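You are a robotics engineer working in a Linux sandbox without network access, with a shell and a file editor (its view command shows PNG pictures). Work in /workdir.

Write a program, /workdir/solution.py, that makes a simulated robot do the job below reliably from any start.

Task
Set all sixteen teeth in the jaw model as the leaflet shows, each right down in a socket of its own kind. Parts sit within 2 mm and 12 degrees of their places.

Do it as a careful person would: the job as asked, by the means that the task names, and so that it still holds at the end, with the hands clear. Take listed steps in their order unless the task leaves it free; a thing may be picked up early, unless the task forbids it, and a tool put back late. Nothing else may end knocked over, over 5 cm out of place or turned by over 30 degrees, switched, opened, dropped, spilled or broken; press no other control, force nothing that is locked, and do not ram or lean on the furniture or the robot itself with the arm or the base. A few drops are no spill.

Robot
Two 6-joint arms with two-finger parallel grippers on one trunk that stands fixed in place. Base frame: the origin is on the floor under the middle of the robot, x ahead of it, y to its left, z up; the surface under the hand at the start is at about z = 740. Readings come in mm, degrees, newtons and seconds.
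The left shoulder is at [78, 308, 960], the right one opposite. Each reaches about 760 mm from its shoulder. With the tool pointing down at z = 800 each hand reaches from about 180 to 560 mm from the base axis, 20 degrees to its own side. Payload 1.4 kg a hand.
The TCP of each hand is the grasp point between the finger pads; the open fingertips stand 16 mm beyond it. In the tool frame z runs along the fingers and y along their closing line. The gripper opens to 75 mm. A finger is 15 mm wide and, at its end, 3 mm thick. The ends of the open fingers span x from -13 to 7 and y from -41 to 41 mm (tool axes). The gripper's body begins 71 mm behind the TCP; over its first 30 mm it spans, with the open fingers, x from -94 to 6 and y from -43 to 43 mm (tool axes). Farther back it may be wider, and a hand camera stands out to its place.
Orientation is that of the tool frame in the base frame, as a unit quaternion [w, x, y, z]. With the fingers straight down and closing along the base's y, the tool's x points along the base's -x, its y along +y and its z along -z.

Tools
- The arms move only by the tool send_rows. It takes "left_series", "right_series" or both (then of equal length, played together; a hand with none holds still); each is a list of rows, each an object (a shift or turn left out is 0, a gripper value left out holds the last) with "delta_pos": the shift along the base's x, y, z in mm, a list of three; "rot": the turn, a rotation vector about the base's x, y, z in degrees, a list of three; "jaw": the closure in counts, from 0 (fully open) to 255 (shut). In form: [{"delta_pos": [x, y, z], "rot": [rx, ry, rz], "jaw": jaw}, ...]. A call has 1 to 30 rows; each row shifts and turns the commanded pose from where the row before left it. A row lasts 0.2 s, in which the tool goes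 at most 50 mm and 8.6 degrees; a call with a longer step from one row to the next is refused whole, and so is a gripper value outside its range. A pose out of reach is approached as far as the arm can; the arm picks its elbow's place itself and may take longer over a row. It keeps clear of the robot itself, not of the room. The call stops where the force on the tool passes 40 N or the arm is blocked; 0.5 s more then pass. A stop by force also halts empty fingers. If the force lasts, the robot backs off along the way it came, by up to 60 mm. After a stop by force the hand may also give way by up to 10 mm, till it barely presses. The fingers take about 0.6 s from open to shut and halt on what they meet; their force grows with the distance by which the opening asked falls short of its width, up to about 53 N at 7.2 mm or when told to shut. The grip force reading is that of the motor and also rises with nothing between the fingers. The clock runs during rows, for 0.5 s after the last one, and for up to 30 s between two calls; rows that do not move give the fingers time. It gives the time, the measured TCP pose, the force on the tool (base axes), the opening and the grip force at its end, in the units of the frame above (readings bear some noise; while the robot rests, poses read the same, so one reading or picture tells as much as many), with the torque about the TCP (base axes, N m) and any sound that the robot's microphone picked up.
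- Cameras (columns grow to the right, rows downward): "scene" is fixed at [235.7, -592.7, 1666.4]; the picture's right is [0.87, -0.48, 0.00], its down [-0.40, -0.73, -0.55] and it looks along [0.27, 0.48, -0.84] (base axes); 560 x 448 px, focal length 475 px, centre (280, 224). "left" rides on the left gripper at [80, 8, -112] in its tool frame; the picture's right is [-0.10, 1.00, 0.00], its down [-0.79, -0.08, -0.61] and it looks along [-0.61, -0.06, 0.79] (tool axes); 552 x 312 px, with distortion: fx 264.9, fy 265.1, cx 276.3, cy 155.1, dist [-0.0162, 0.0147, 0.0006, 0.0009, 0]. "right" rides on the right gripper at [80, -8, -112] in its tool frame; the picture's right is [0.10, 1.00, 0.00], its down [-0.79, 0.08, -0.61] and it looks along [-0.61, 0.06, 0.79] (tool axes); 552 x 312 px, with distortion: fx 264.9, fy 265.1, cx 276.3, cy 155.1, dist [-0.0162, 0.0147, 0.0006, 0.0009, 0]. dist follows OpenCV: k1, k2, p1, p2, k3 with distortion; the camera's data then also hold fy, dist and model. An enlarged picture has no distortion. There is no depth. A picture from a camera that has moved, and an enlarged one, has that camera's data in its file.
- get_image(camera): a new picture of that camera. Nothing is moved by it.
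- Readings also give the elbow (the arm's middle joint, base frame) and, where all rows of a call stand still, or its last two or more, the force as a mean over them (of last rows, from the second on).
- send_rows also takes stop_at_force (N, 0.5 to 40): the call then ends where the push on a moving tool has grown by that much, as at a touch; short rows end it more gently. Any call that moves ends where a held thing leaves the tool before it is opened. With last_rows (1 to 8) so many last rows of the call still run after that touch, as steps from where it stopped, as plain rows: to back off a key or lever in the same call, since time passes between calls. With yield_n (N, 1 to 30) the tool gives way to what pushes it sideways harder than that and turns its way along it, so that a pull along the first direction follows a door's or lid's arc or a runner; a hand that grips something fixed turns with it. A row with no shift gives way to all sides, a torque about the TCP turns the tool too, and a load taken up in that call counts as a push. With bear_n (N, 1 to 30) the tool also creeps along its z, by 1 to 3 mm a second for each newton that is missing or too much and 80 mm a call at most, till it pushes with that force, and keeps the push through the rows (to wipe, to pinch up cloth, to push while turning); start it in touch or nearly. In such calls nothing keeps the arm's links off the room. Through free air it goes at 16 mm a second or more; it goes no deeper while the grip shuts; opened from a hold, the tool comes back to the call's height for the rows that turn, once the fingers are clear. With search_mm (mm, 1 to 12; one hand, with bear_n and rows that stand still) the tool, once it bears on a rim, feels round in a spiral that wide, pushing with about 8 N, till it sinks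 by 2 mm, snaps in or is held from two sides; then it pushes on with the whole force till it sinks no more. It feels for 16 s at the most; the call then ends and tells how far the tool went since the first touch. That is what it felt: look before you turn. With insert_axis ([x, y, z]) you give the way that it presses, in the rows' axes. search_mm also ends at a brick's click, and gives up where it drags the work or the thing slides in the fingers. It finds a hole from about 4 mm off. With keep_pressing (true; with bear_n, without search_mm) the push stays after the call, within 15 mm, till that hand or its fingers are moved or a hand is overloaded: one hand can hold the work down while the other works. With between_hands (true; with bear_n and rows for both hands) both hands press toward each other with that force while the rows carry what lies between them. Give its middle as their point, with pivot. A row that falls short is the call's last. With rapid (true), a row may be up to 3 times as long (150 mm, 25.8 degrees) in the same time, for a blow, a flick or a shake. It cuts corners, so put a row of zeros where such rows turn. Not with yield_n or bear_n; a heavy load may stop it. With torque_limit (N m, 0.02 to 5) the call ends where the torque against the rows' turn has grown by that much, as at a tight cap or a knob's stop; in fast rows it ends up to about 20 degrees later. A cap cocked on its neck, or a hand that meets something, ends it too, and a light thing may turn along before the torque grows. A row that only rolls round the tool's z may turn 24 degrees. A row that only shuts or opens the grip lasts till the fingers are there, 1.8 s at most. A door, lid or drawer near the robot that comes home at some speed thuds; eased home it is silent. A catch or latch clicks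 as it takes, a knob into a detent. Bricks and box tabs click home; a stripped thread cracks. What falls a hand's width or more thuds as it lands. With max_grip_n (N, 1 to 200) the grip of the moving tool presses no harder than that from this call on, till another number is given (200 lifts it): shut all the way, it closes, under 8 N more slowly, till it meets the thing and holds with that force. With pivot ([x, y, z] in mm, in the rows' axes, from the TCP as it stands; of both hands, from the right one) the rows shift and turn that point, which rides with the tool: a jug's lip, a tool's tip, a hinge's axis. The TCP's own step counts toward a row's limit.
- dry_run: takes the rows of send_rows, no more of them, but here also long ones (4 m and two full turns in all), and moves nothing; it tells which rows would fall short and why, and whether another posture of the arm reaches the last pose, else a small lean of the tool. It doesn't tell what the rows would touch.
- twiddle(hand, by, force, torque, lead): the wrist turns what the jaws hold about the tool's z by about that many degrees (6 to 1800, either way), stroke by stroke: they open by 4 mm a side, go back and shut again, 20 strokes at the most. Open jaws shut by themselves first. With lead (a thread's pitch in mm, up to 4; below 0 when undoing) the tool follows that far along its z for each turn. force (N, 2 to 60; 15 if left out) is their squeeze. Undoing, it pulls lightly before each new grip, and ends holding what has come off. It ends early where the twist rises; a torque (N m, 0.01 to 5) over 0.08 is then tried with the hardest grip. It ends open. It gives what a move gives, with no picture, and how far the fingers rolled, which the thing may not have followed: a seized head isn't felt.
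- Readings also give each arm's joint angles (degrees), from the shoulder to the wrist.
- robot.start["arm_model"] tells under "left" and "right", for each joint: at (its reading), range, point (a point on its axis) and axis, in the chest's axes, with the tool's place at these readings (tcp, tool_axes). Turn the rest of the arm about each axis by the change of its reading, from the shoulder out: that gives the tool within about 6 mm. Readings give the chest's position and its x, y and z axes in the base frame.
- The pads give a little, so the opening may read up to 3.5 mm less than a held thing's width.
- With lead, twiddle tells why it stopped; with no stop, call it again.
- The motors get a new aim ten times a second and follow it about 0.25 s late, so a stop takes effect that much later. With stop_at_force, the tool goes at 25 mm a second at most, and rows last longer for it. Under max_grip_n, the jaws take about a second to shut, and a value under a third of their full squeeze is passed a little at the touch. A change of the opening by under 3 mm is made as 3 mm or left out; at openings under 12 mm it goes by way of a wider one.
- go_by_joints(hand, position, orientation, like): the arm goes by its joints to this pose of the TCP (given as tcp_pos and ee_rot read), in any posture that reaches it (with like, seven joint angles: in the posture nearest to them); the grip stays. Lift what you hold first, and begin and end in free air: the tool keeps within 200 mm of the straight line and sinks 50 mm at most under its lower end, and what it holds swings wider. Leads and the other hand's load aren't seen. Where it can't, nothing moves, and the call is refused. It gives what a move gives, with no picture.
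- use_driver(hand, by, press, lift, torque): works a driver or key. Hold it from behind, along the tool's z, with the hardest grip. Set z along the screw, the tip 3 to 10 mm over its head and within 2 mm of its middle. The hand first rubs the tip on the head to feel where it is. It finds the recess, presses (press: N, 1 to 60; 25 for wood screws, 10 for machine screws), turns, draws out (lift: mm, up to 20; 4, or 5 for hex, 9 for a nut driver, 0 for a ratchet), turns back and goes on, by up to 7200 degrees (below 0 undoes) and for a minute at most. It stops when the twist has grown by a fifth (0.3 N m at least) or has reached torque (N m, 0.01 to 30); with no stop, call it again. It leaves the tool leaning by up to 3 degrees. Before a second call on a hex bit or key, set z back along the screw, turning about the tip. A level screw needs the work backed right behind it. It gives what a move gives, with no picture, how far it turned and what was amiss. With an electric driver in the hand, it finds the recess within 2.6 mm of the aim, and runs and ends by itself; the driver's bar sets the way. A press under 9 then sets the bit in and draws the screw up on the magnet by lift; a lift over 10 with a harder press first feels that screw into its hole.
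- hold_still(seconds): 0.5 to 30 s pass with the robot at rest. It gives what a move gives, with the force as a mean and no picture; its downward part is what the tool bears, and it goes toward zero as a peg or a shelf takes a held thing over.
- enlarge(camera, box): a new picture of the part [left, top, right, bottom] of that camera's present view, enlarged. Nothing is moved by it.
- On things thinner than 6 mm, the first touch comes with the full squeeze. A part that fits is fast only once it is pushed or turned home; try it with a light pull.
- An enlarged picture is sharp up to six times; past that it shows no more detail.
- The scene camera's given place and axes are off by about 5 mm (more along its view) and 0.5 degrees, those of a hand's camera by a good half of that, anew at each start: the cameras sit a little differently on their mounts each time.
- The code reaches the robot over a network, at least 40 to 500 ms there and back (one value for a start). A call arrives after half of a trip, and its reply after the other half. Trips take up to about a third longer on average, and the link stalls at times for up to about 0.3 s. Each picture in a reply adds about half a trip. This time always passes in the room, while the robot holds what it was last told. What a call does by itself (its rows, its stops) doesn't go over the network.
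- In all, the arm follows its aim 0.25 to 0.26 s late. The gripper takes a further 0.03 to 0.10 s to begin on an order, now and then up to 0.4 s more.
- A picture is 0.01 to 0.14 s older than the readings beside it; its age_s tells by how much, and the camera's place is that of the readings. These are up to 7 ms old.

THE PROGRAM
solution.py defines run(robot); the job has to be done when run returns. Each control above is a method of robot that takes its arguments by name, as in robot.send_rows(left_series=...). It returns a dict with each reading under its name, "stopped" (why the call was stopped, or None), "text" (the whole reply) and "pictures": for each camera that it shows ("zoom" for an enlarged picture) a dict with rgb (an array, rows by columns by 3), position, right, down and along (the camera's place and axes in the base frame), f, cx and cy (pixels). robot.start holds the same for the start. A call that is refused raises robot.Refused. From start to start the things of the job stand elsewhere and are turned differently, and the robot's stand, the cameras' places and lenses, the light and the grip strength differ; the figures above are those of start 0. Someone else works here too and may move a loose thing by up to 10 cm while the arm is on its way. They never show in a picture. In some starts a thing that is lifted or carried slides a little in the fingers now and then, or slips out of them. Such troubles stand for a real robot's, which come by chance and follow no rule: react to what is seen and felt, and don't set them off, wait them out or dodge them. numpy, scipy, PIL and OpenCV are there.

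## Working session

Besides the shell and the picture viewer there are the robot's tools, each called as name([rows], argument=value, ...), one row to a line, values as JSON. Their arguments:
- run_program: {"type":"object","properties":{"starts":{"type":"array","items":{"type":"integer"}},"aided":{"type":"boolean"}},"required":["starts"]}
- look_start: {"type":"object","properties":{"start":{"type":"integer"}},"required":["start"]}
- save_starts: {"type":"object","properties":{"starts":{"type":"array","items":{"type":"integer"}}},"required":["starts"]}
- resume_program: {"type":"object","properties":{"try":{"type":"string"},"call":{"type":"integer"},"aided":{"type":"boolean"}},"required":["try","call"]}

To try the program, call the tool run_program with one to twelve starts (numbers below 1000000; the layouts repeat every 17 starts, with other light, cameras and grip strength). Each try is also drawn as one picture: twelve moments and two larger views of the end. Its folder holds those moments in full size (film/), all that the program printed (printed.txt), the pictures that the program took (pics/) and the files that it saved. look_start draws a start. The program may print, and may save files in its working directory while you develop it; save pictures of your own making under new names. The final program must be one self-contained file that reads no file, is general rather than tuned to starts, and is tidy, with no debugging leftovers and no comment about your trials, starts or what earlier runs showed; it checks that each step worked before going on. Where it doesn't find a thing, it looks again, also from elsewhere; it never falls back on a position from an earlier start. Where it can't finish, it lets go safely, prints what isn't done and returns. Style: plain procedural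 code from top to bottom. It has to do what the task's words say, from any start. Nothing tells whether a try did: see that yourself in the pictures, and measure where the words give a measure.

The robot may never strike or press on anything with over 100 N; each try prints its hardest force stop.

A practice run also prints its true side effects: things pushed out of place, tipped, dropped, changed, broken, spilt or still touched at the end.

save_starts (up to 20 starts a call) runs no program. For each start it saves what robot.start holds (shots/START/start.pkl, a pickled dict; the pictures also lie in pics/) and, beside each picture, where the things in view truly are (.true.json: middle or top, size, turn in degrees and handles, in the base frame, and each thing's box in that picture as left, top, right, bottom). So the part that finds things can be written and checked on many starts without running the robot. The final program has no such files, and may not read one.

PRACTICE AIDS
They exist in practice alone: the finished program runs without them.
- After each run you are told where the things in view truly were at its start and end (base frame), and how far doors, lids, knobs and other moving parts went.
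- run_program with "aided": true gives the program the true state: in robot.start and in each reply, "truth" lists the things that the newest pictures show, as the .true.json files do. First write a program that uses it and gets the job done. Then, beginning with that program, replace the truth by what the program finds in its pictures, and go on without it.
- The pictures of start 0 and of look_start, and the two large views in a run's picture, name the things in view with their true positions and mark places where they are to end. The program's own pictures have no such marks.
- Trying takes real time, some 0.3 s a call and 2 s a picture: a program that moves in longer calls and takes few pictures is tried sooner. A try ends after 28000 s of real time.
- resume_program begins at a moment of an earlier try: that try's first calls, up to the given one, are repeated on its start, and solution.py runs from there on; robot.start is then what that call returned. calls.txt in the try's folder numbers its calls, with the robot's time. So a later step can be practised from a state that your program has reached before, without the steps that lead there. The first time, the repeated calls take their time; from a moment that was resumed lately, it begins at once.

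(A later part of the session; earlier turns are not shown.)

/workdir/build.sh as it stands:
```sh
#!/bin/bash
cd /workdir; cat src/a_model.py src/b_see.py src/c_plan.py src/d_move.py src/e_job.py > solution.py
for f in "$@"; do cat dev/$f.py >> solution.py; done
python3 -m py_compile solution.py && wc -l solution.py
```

run_program(starts=[10214,10213,10202])

```text
start 10214: the program ran to its end; ended at 360 s after 189 calls; force stops 0; side effects: none; picture: runs/045_start10214/film.png
truly, at the start (base frame, mm): incisor tooth middle [432.0, -387.0, 776.0], turned -124.0 degrees; incisor tooth middle [548.0, 217.0, 776.0], turned -83.0 degrees; incisor tooth middle [620.0, 167.0, 776.0], turned -83.0 degrees; incisor tooth middle [519.0, -376.0, 776.0], turned -124.0 degrees; canine tooth middle [607.0, 282.0, 778.0], turned -83.0 degrees; canine tooth middle [399.0, -435.0, 778.0], turned -124.0 degrees; premolar tooth middle [555.0, 160.0, 774.0], turned -83.0 degrees; premolar tooth middle [486.0, -424.0, 774.0], turned -124.0 degrees; premolar tooth middle [627.0, 110.0, 774.0], turned -83.0 degrees; molar tooth middle [541.0, 275.0, 773.0], turned -83.0 degrees; molar tooth middle [454.0, -472.0, 773.0], turned -124.0 degrees; molar tooth middle [464.0, -339.0, 773.0], turned -124.0 degrees; molar tooth middle [613.0, 225.0, 773.0], turned -83.0 degrees; wisdom tooth middle [551.0, -328.0, 772.0], turned -124.0 degrees; wisdom tooth middle [561.0, 102.0, 772.0], turned -83.0 degrees; yellow filler cap middle [476.0, 600.0, 748.0], turned -12.0 degrees
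truly, at the end (base frame, mm): incisor tooth middle [431.0, -387.0, 776.0], turned -124.0 degrees; incisor tooth middle [548.0, 217.0, 776.0], turned -83.0 degrees; incisor tooth middle [620.0, 167.0, 776.0], turned -83.0 degrees; incisor tooth middle [519.0, -376.0, 776.0], turned -124.0 degrees; canine tooth middle [607.0, 283.0, 778.0], turned -83.0 degrees; canine tooth middle [399.0, -435.0, 778.0], turned -124.0 degrees; premolar tooth middle [555.0, 160.0, 774.0], turned -83.0 degrees; premolar tooth middle [497.0, -291.0, 774.0], turned -124.0 degrees; premolar tooth middle [486.0, -424.0, 774.0], turned -124.0 degrees; premolar tooth middle [627.0, 110.0, 774.0], turned -83.0 degrees; molar tooth middle [541.0, 275.0, 773.0], turned -83.0 degrees; molar tooth middle [454.0, -472.0, 773.0], turned -124.0 degrees; molar tooth middle [464.0, -339.0, 773.0], turned -124.0 degrees; molar tooth middle [613.0, 225.0, 773.0], turned -83.0 degrees; wisdom tooth middle [633.0, -207.0, 798.0], turned -25.0 degrees; wisdom tooth middle [673.0, -19.0, 798.0], turned -1.0 degrees
Not set: 4 x molar, 4 x premolar, 2 x canine, 4 x incisor

start 10213: the program ran to its end; ended at 517 s after 260 calls; force stops 0; side effects: none; picture: runs/045_start10213/film.png
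truly, at the start (base frame, mm): incisor tooth middle [497.0, -208.0, 776.0], turned -96.0 degrees; incisor tooth middle [455.0, 466.0, 776.0], turned -88.0 degrees; incisor tooth middle [523.0, 410.0, 776.0], turned -88.0 degrees; incisor tooth middle [569.0, -157.0, 776.0], turned -96.0 degrees; canine tooth middle [519.0, 526.0, 778.0], turned -88.0 degrees; canine tooth middle [491.0, -265.0, 778.0], turned -96.0 degrees; premolar tooth middle [457.0, 408.0, 774.0], turned -88.0 degrees; premolar tooth middle [509.0, -92.0, 774.0], turned -96.0 degrees; premolar tooth middle [563.0, -214.0, 774.0], turned -96.0 degrees; premolar tooth middle [525.0, 352.0, 774.0], turned -88.0 degrees; molar tooth middle [453.0, 524.0, 773.0], turned -88.0 degrees; molar tooth middle [557.0, -272.0, 773.0], turned -96.0 degrees; molar tooth middle [503.0, -150.0, 773.0], turned -96.0 degrees; molar tooth middle [521.0, 468.0, 773.0], turned -88.0 degrees; wisdom tooth middle [574.0, -99.0, 772.0], turned -96.0 degrees; wisdom tooth middle [459.0, 350.0, 772.0], turned -88.0 degrees
truly, at the end (base frame, mm): incisor tooth middle [497.0, -208.0, 776.0], turned -96.0 degrees; incisor tooth middle [455.0, 466.0, 776.0], turned -88.0 degrees; incisor tooth middle [523.0, 410.0, 776.0], turned -88.0 degrees; incisor tooth middle [569.0, -157.0, 776.0], turned -96.0 degrees; canine tooth middle [519.0, 526.0, 778.0], turned -88.0 degrees; canine tooth middle [491.0, -265.0, 778.0], turned -96.0 degrees; premolar tooth middle [457.0, 408.0, 774.0], turned -88.0 degrees; premolar tooth middle [509.0, -92.0, 774.0], turned -96.0 degrees; premolar tooth middle [563.0, -214.0, 774.0], turned -96.0 degrees; premolar tooth middle [525.0, 352.0, 774.0], turned -88.0 degrees; molar tooth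 middle [453.0, 524.0, 773.0], turned -88.0 degrees; molar tooth middle [557.0, -272.0, 773.0], turned -96.0 degrees; molar tooth middle [503.0, -150.0, 773.0], turned -96.0 degrees; molar tooth middle [521.0, 468.0, 773.0], turned -88.0 degrees; wisdom tooth middle [634.0, 255.0, 798.0], turned -154.0 degrees; wisdom tooth middle [680.0, 68.0, 798.0], turned -179.0 degrees
wisdom tooth: it has to be gripped anew
wisdom tooth: it has to be gripped anew
wisdom tooth: it has to be gripped anew
Not set: 4 x molar, 4 x premolar, 2 x canine, 4 x incisor

start 10202: the program ran to its end; ended at 346 s after 169 calls; force stops 0; side effects: none; picture: runs/045_start10202/film.png
truly, at the start (base frame, mm): incisor tooth middle [474.0, -309.0, 776.0], turned -80.0 degrees; incisor tooth middle [503.0, 351.0, 776.0], turned -79.0 degrees; incisor tooth middle [579.0, 306.0, 776.0], turned -79.0 degrees; incisor tooth middle [528.0, -240.0, 776.0], turned -80.0 degrees; canine tooth middle [557.0, 420.0, 778.0], turned -79.0 degrees; canine tooth middle [484.0, -366.0, 778.0], turned -80.0 degrees; premolar tooth middle [514.0, 294.0, 774.0], turned -79.0 degrees; premolar tooth middle [453.0, -195.0, 774.0], turned -80.0 degrees; premolar tooth middle [539.0, -297.0, 774.0], turned -80.0 degrees; premolar tooth middle [589.0, 249.0, 774.0], turned -79.0 degrees; molar tooth middle [492.0, 408.0, 773.0], turned -79.0 degrees; molar tooth middle [549.0, -354.0, 773.0], turned -80.0 degrees; molar tooth middle [463.0, -252.0, 773.0], turned -80.0 degrees; molar tooth middle [568.0, 363.0, 773.0], turned -79.0 degrees; wisdom tooth middle [518.0, -183.0, 772.0], turned -80.0 degrees; wisdom tooth middle [525.0, 237.0, 772.0], turned -79.0 degrees
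truly, at the end (base frame, mm): incisor tooth middle [474.0, -309.0, 776.0], turned -80.0 degrees; incisor tooth middle [503.0, 351.0, 776.0], turned -79.0 degrees; incisor tooth middle [579.0, 306.0, 776.0], turned -79.0 degrees; incisor tooth middle [528.0, -240.0, 776.0], turned -80.0 degrees; canine tooth middle [557.0, 420.0, 778.0], turned -79.0 degrees; canine tooth middle [484.0, -366.0, 778.0], turned -80.0 degrees; premolar tooth middle [514.0, 294.0, 774.0], turned -79.0 degrees; premolar tooth middle [453.0, -195.0, 774.0], turned -80.0 degrees; premolar tooth middle [539.0, -297.0, 774.0], turned -80.0 degrees; premolar tooth middle [589.0, 249.0, 774.0], turned -79.0 degrees; molar tooth middle [492.0, 408.0, 773.0], turned -79.0 degrees; molar tooth middle [549.0, -354.0, 773.0], turned -80.0 degrees; molar tooth middle [463.0, -252.0, 773.0], turned -80.0 degrees; molar tooth middle [568.0, 363.0, 773.0], turned -79.0 degrees; wisdom tooth middle [687.0, -55.0, 798.0], turned -10.0 degrees; wisdom tooth middle [675.0, 137.0, 798.0], turned 16.0 degrees
Not set: 4 x molar, 4 x premolar, 2 x canine, 4 x incisor
```

```bash
cd /workdir && ./build.sh; for s in 10213; do echo == $s; grep -E "^PICK|PLACE|INSERT|TROUBLE|LAY_" runs/045_start$s/trace.txt | cut -c1-190; done; grep -B1 "PLACE cost \[inf" runs/045_start10213/trace.txt | grep see_held | cut -c1-170;  grep -hE "^PICK|PLACE" runs/045_start102{14,02}/trace.txt | sed -E 's/call [0-9]+ t [0-9.]+//; s/grip rot.*open//; s/ seat.*//' | cut -c1-100
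```

```text
1534 solution.py
== 10213
PICK call 38 t 79.2 left tray 2#27:wis -> None grip rot [-168.83    1.43   61.45] open 36 cost 1.4 seat [458.91 346.15 776.03] axis [0. 0. 1.] -> None
  LAY_DOWN [0.1s call 54] [325.   100.   757.79]
PICK call 63 t 130.7 left loose(root 27.7) -> jaw#15:wis grip rot [ 79.46  89.04 -47.34] open 37 cost 8.6 seat [327.64 100.56 751.77] axis [ 0.   -0.98  0.21] -> [681.13  62.56 802.22]
  PLACE cost [inf] at [0. 0. 0.] rot [0. 0. 0.] gap 26.2
  PLACE cost [inf] at [0. 0. 0.] rot [0. 0. 0.] gap 26.2
  LAY_DOWN [0.1s call 90] [325.   100.   756.46]
PICK call 99 t 199.8 left loose(root 27.7) -> jaw#15:wis grip rot [ 79.46  89.04 -47.34] open 37 cost 8.6 seat [322.39 100.81 752.08] axis [ 0.73 -0.65  0.23] -> [681.11  62.41 802.23]
  PLACE cost [inf] at [0. 0. 0.] rot [0. 0. 0.] gap 26.2
  PLACE cost [inf] at [0. 0. 0.] rot [0. 0. 0.] gap 26.2
  LAY_DOWN [0.1s call 124] [325.  100.  755.1]
PICK call 133 t 263.8 left loose(root 27.7) -> jaw#15:wis grip rot [ 79.46  89.04 -47.34] open 37 cost 8.7 seat [327.43  97.12 752.13] axis [ 0.95 -0.2   0.23] -> [681.21  62.06 802.22]
  PLACE cost [inf] at [0. 0. 0.] rot [0. 0. 0.] gap 26.5
  PLACE cost [inf] at [0. 0. 0.] rot [0. 0. 0.] gap 26.5
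  LAY_DOWN [0.1s call 160] [325.   100.   756.46]
PICK call 169 t 331.2 left loose(root 27.7) -> jaw#15:wis grip rot [  0. 129.   0.] open 37 cost 1.6 seat [322.29  97.98 751.72] axis [0.91 0.35 0.22] -> [681.1   61.65 802.22]
  PLACE cost [0.77] at [0. 0. 4.] rot [0. 0. 0.] gap 26.2
  INSERT [0.7s call 199] jaw#15:wis
PICK call 200 t 383.5 right tray 1#20:wis -> None grip rot [-103.39   92.98   48.21] open 36 cost 1.4 seat [ 574.69 -106.48  775.84] axis [0. 0. 1.] -> None
  LAY_DOWN [0.1s call 217] [ 325.  -100.   758.3]
PICK call 226 t 442.7 left loose(root 27.7) -> jaw#7:wis grip rot [ 96.85  96.85 -46.2 ] open 37 cost 3.4 seat [ 327.2  -101.67  752.05] axis [0.82 0.53 0.23] -> [637.07 247.89 802.15]
  PLACE cost [0.62] at [0. 0. 4.] rot [0. 0. 0.] gap 26.0
  INSERT [0.4s call 258] jaw#7:wis
   pic 31 see_held share 0.68/104 att  held moved [0.15 0.03 0.31] x [ 0.08 -0.02  0.24  1.   -0.44  0.01]
   pic 42 see_held share 0.75/104 att  held moved [0.34 0.01 0.48] x [ 0.22 -0.03  0.4   0.44 -0.54  0.04]
   pic 53 see_held share 0.73/104 att  held moved [ 0.19 -0.02 -0.18] x [ 0.15 -0.03 -0.18  0.16 -0.15  0.02]
PICK  right tray 2#28:wis -> None  36 cost 1.4
PICK  right loose(root 27.7) -> jaw#15:wis  37 cost 3.3
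  PLACE cost [0.56] at [0. 0. 4.] rot [  0.  -0. 180.] gap 25.7
PICK  left tray 1#19:wis -> None  36 cost 1.4
PICK  right loose(root 27.7) -> tray 1#19:wis  37 cost 2.8
  PLACE cost [0.49] at [0. 0. 4.] rot [  0.  -0. 180.] gap 26.1
PICK  left tray 1#19:wis -> jaw#7:wis  37 cost 6.1
  PLACE cost [6.65] at [-1.09  0.15  8.93] rot [-0.49 -6.99 -7.99] gap 25.7
PICK  left tray 1#19:wis -> None  36 cost 1.4
PICK  left loose(root 27.7) -> jaw#7:wis  37 cost 1.3
  PLACE cost [0.54] at [0. 0. 4.] rot [0. 0. 0.] gap 26.0
PICK  right tray 2#28:wis -> None  36 cost 1.4
PICK  right loose(root 27.7) -> jaw#15:wis  37 cost 6.3
  PLACE cost [2.02] at [0. 0. 4.] rot [  0.   0. 172.] gap 25.7
```

```bash
cd /workdir && ls && cat build.sh && wc -l solution.py src/*.py && ls dev | head -80
```

```text
__pycache__
build.sh
dev
lay.py
mont.py
pics
runs
shots
solution.py
src
start0
#!/bin/bash
cd /workdir; cat src/a_model.py src/b_see.py src/c_plan.py src/d_move.py src/e_job.py > solution.py
for f in "$@"; do cat dev/$f.py >> solution.py; done
python3 -m py_compile solution.py && wc -l solution.py
  1534 solution.py
   161 src/a_model.py
   363 src/b_see.py
   229 src/c_plan.py
   178 src/d_move.py
   603 src/e_job.py
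  3068 total
ba.py
ba2.py
baf.py
body.py
body2.py
case8504.pkl
cases.py
chk.py
e1.py
e10.py
e11.py
e12.py
e13.py
e14.py
e15.py
e16.py
e2.py
e20.py
e21.py
e22.py
e23.py
e3.py
e4.py
e5.py
e6.py
e7.py
e8.py
e9.py
ed.py
edge.py
ends.pkl
env.py
far.py
feat.pkl
final_a.py
final_b.py
final_c.py
final_d.py
final_e.py
findjaw.py
fitjaw.py
fitjaw2.py
held.pkl
held2.pkl
hooks.py
hyp0.pkl
hyp1.pkl
jawfit.pkl
jawposes.pkl
keep.pkl
kin1.pkl
kin1.py
kin2.pkl
kin2.py
kin3.py
kin4.py
kin5.py
last.sh
layouts.pkl
lays.py
lib0.py
lib1.py
lib2.py
loose0.py
mc.py
mc2.py
meas.py
meas_012_start0.pkl
meas_012_start10.pkl
meas_012_start11.pkl
meas_012_start12.pkl
meas_012_start2.pkl
meas_012_start3.pkl
meas_012_start4.pkl
meas_012_start5.pkl
meas_012_start6.pkl
meas_012_start7.pkl
meas_012_start8.pkl
meas_012_start9.pkl
mk12.py
```

```bash
cd /workdir && cat src/c_plan.py
```

```text
# ---------------------------------------------------------------- room to move

def hand_points(hand, gap):
    """Points on the underside of fingers, gripper and camera, each with the clearance it needs."""
    points = []
    for z in np.linspace(16, -52, 18):
        back, thick = (np.interp(-z, -FINGER[:, 0], FINGER[:, k]) for k in (1, 2))
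        points += [(x, side * (gap / 2 + y), z, 1.5)
                   for x in np.linspace(back, 7, 4) for y in (0, thick / 2, thick) for side in (1, -1)]
    for y in np.linspace(-1, 1, 9):
        points += [(x, y * (gap / 2 + 33), -55, 4) for x in np.linspace(-94, 8, 8)]
        points += [(x, y * half, z, 4) for x in (-94, 8) for half, z in ((gap / 2 + 33, -68), (45, -88))]
    camera = np.array([83, 8 * SIDE[hand], -112])
    for angle, y in itertools.product(np.radians(range(0, 360, 45)), np.linspace(-26, 26, 5)):
        points.append((*(camera + [16 * np.cos(angle), y, 16 * np.sin(angle)]), 5))
    points += [(x, x * camera[1] / 83, -110, 4) for x in (10, 30, 50)]
    return np.array(points)


def swept_points(hand):
    points = hand_points(hand, max(W.gap[hand], 40))
    if W.held and W.held.hand == hand:
        points = np.vstack([points, np.pad(carry(thing('tooth'), root_points(W.held.kind)), ((0, 0), (0, 1)))])
    return points


def height_map(but=None):
    """The height of the robot's body and whatever stands on the table, in cells of 1 mm from x = 0, y = -900."""
    blocks = []

    def block(frame, x0, x1, y0, y1, top):
        blocks.append((top, carry(frame, [(x0, y0, 0), (x1, y0, 0), (x1, y1, 0), (x0, y1, 0)])))

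    jaw = thing('jaw')
    block(jaw, -40, 220, -132, 132, BASE_Z)
    for distance, height in ((250, 60), (270, 160), (305, 280)):   # the leaflet leans back behind the jaw
        block(jaw, distance, 600, -900, 900, TABLE_Z + height)
    for side in (1, -1):
        block(jaw, 186, 236, side * 88, side * 128, GUM_Z + 30)
        block(jaw, 145, 600, side * 485, side * 900, TABLE_Z + 280)   # the bench beyond the work counts as taken
        for front, y0, y1, top in TRUNK:
            block(pose(), 0, front, side * y0, side * y1, top)
    for tray in TRAYS:
        block(thing(tray), -TRAY_HALF[0] - 2, TRAY_HALF[0] + 2, -TRAY_HALF[1] - 2, TRAY_HALF[1] + 2, TRAY_Z)
    for hole in W.holes:
        frame = seat(hole)
        if hole.body == 'jaw':
            a, b = np.add(MOUTH[hole.kind], 9)
            block(frame, -a, a, -b, b, GUM_Z)
        if hole.full and hole is not but:
            for (_, a0, b0), (z, a1, b1) in zip(CROWN[hole.kind], CROWN[hole.kind][1:]):
                blocks.append((frame[2, 3] + z, carry(frame, rings([(0, max(a0, a1) + 1, max(b0, b1) + 1)]))))
    if W.loose and W.loose is not but:
        points = carry(thing('tooth'), tooth_points(W.loose.kind))
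        blocks.append((points[:, 2].max(), cv2.convexHull(points[:, :2].astype(np.float32))[:, 0]))
    heights = np.full((1100, 1800), TABLE_Z, np.float32)
    for top, corners in sorted(blocks, key=lambda item: item[0]):
        cv2.fillPoly(heights, [np.round(corners[:, 1::-1] + [900, 0]).astype(np.int32)], float(top))
    return heights


def height_at(heights, points):
    return heights[np.clip(points[..., 0] + 0.5, 0, 1099).astype(int), np.clip(points[..., 1] + 900.5, 0, 1799).astype(int)]


def clearance(heights, frames, points):
    """For each tool pose, the least height by which the points clear things, beyond what they need."""
    at = points[:, :3] @ frames[:, :3, :3].transpose(0, 2, 1) + frames[:, None, :3, 3]
    return (at[..., 2] - points[:, 3] - height_at(heights, at)).min(1)


def tightness(room):
    """A cost that is small while there is room, steep once the margin is eaten into, and then infinite."""
    return np.where(room > -3, np.exp(-np.maximum(room, 0) / 4) - 8 * np.minimum(room, 0), np.inf)


def reach_cost(hand, frames, least=3):
    """High near the joints' limits, which hold for readings and true angles alike, and where something has failed."""
    read, spare = read_joints(hand, frames, 5)
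    angles = abs(np.array([read, joints(hand, frames)[0]]) - [0, 0, 0, 0, 90, 0]).max(0)
    failures = sum((abs(frames - failed)[:, :3] < [0.4, 0.4, 0.4, 15]).all((1, 2)) for failed in W.failed)
    return 1.5 * tightness(np.minimum(spare - least, ([80, 110, 135, 85, 78, 114] - angles).min(-1))) + 8 * failures


def pose_cost(hand, frames, rise, heights, gap):
    """The cost of working at each tool pose, coming down to it from rise above."""
    cost = reach_cost(hand, frames) + reach_cost(hand, raised(frames, rise), 2) / 2
    fine = np.isfinite(cost)
    if fine.any():
        points = hand_points(hand, gap)
        tips, rest = (clearance(heights, frames[fine], points[which]) for which in (points[:, 2] > -5, points[:, 2] <= -5))
        cost[fine] += tightness(np.where(tips > 0, rest, np.minimum(tips, rest)))
    return cost


# ---------------------------------------------------------------- choosing grips

HALF_TURN = flat(0, 0, 0, 180)
PAD = np.array([0.5, 0, 11])   # the spot between the pads that takes the crown
# A grip: across the tooth (0) or along the row (1), pitch, roll.
GRIPS = np.array(list(itertools.product((0, 1), range(-15, 67, 3), (0, -5, 5, -10, 10, -15, 15))))
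GRIP_HEIGHT = {WISDOM: (9, 10), MOLAR: (10, 11), PREMOLAR: (11, 12), CANINE: (10.5, 16), INCISOR: (9, 21.5)}
GRIP_COST = 1.5 * GRIPS[:, 0] + ((GRIPS[:, 1] - 15) / 40) ** 2 + 0.3 * abs(GRIPS[:, 2])
# A way to let go: height over the seat, lean, twist.
RELEASES = sorted(((0.12 * lift + 0.4 * lean + 0.15 * abs(twist), lift, lean, twist)
                   for lift in (4, 9, 13, 17) for lean in (0, 7) for twist in (0, -8, 8)))


def grip_poses(kind):
    """The tool's pose in the tooth's frame for every grip."""
    frames = []
    for axis, pitch, roll in GRIPS:
        rotation = pointing(90 * axis, pitch, roll)
        corners = np.array([(x, y * (width(kind, axis) / 2 + 8), 16) for x in (-6, 7) for y in (1, -1)])
        height = max(GRIP_HEIGHT[kind][axis], 2.5 - ((corners - PAD) @ rotation[2]).min())
        frames.append(pose([0, 0, height] - rotation @ PAD, rotation))
    return np.array(frames)


def pick_costs(hand, hole, grips):
    """For every grip on the tooth in this hole: its cost and the tooth's frame to use (it has two like sides)."""
    heights, costs = height_map(hole), np.zeros((2, len(grips)))
    for k, flip in enumerate((np.eye(4), HALF_TURN)):
        for axis in (0, 1):
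            own = GRIPS[:, 0] == axis
            costs[k, own] = pose_cost(hand, seat(hole) @ flip @ grips[own], 38, heights, width(hole.kind, axis) + 10)
    return costs.min(0), np.array([np.eye(4), HALF_TURN])[costs.argmin(0)]


def place_costs(hand, hole, grips, gap, heights):
    """For every grip: the cost of the best way to let go into this hole, and the tooth's pose in the hole's frame."""
    best, frames = np.full(len(grips), np.inf), np.tile(np.eye(4), (len(grips), 1, 1))
    bearings = 90 * np.round(np.degrees(np.arctan2(-grips[:, 0, 1], grips[:, 1, 1])) / 90) % 360
    for (base, lift, lean, twist), flip, bearing in itertools.product(RELEASES, (0, 180), np.unique(bearings)):
        todo = np.nonzero((best > base) & (bearings == bearing))[0]
        if len(todo):
            closing_line = turn([0, 0, bearing])[:, 1]
            tooth = flat(0, 0, 0, flip + twist) @ pose(rotation=turn(-lean * closing_line)) @ pose((0, 0, lift))
            cost = base + pose_cost(hand, seat(hole) @ tooth @ grips[todo], 34 - lift, heights, gap[todo].max() + 6)
            better = cost < best[todo]
            best[todo[better]], frames[todo[better]] = cost[better], tooth
    return best, frames


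def holes_of(kind, in_jaw, full):
    return [hole for hole in W.holes if hole.kind == kind and (hole.body == 'jaw') == in_jaw and hole.full == full]


def best_move(kind, sources, targets):
    """The next move from a source to a target, such that the others still find one each. A loose tooth is the first source."""
    grips, heights = grip_poses(kind), height_map(W.loose)
    gap = np.array([width(kind, axis) for axis in GRIPS[:, 0]])
    table, moves = np.full((len(sources), len(targets)), 999.0), {}
    for hand in SIDE:
        picks = [pick_costs(hand, hole, grips) for hole in sources]
        some = np.nonzero(np.isfinite([cost for cost, _ in picks]).any(0))[0]
        for j, target in enumerate(targets):
            placing = place_costs(hand, target, grips[some], gap[some], heights)[0]
            for i, (picking, flips) in enumerate(picks):
                total = picking[some] + placing + GRIP_COST[some]
                if len(some) and total.min() < table[i, j]:
                    k = some[total.argmin()]
                    table[i, j] = total.min()
                    moves[i, j] = SimpleNamespace(hand=hand, source=sources[i], target=target, grip=flips[k] @ grips[k],
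                                                  opening=gap[k] + 10, width=gap[k], cost=total.min())
    pairs = [pair for pair in zip(*linear_sum_assignment(table)) if pair in moves and (pair[0] == 0 or not W.loose)]
    return min((moves[pair] for pair in pairs), key=lambda move: move.cost - 10 * move.target.frame[0, 3], default=None)


# Turns of the tool in the room for gripping a loose tooth anyhow, and for laying one down.
ATTITUDES = np.array(list(itertools.product(range(0, 360, 15), range(-30, 51, 10), (0, -15, 15, -30, 30))))
TURNS = np.array([pointing(*attitude) for attitude in ATTITUDES])


def laying_costs(hand, kind, tooth):
    """Tool poses that put a tooth, held so, on a free spot of the table, and their costs. Its root should face the arm."""
    heights, shoulder = height_map(W.loose), np.array([60, SIDE[hand] * 300, TABLE_Z])
    spots = np.array([(x, SIDE[hand] * y, TABLE_Z) for x in (325, 350) for y in range(0, 261, 20)])
    reach = np.linalg.norm(spots - shoulder, axis=1)
    room = cv2.distanceTransform((heights <= TABLE_Z).astype(np.uint8), cv2.DIST_L2, 3)
    beyond = height_at(room, spots + 50 * (spots - shoulder) / reach[:, None])
    spot = spots[np.argmin(3 * np.maximum(85 - beyond, 0) + abs(reach - 330) + abs(spots[:, 1]) / 4)]
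    frames = np.array([pose(spot - rotation @ tooth[:3, 3], rotation) for rotation in TURNS[ATTITUDES[:, 2] == 0]])
    points = np.vstack([hand_points(hand, 40)[:24], np.pad(carry(tooth, tooth_points(kind)), ((0, 0), (0, 1)))])
    frames[:, 2, 3] += 3 - clearance(np.full_like(heights, TABLE_Z), frames, points)
    axes = frames[:, :3, :3] @ tooth[:3, 2]
    askew = np.arccos(np.clip(axes @ (spot - shoulder) / np.linalg.norm(spot - shoulder), -1, 1))
    return frames, pose_cost(hand, frames, 60, heights, 50) + 4 * askew + 20 * (axes[:, 2] - 0.15) ** 2


def cheapest(moves, extras):
    """The move that costs least with its extra cost added, or None."""
    costs = [move.cost + min(extra, 999) if move else np.inf for move, extra in zip(moves, extras)]
    return moves[np.argmin(costs)] if moves else None


def fetching_move(loose, brush):
    """A grip on a loose tooth that is good enough to lay it down better. The fingers may come so many mm closer to walls."""
    frame, heights, moves = seat(loose), cv2.erode(height_map(loose), np.ones((2 * brush + 1,) * 2)), []
    points = carry(frame, tooth_points(loose.kind))
    lengthwise = (TURNS[:, :, 1] @ frame[:3, 2]) ** 2
    middles = frame[:3, 3] + np.outer(10 - 10 * lengthwise ** 2, frame[:3, 2])
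    spans = np.einsum('kpi,ki->kp', points - middles[:, None], TURNS[:, :, 1])
    middles += TURNS[:, :, 1] * ((spans.max(1) + spans.min(1)) / 2)[:, None]
    openings = np.minimum(4 * np.ceil((np.ptp(spans, axis=1) + 8 + abs(ATTITUDES[:, 2]) / 4) / 4), 75)
    base = 12 * lengthwise * (1 - lengthwise) + 3 * lengthwise + abs(ATTITUDES[:, 2]) / 8 + np.ptp(spans, axis=1) / 20
    for hand, lift, opening in itertools.product(SIDE, (0, 3), np.unique(openings)):
        own = np.nonzero(openings == opening)[0]
        frames = np.array([pose(middles[k] + [0, 0, lift] - TURNS[k] @ PAD, TURNS[k]) for k in own])
        costs = base[own] + lift / 3 + pose_cost(hand, frames, 45, heights, opening)
        moves += [SimpleNamespace(hand=hand, source=loose, target=None, grip=inverse(frame) @ goal,
                                  opening=opening, width=None, cost=cost)
                  for goal, cost in zip(frames, costs) if np.isfinite(cost)]
    moves = sorted(moves, key=lambda move: move.cost)[:30]
    laying = [laying_costs(move.hand, loose.kind, inverse(move.grip))[1].min() for move in moves]
    return cheapest(moves, np.divide(laying, 2))


def plan(kind):
    """What to move next: a loose tooth first, and by way of a tray or the table where no good grip leads to a socket."""
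    sources = [W.loose] * bool(W.loose) + holes_of(kind, False, True)
    direct = sources and best_move(kind, sources, holes_of(kind, True, False))
    if not sources or direct and direct.cost < (6 if W.loose else 18):
        return direct
    source = direct.source if direct else sources[0]
    by_tray = best_move(kind, [source], holes_of(kind, False, False))
    by_table = fetching_move(source, 0) or fetching_move(source, 3)
    return cheapest([direct, by_tray, by_table], (0, 6 + 12 * W.times_shelved, 14 + 25 * W.times_laid))
```

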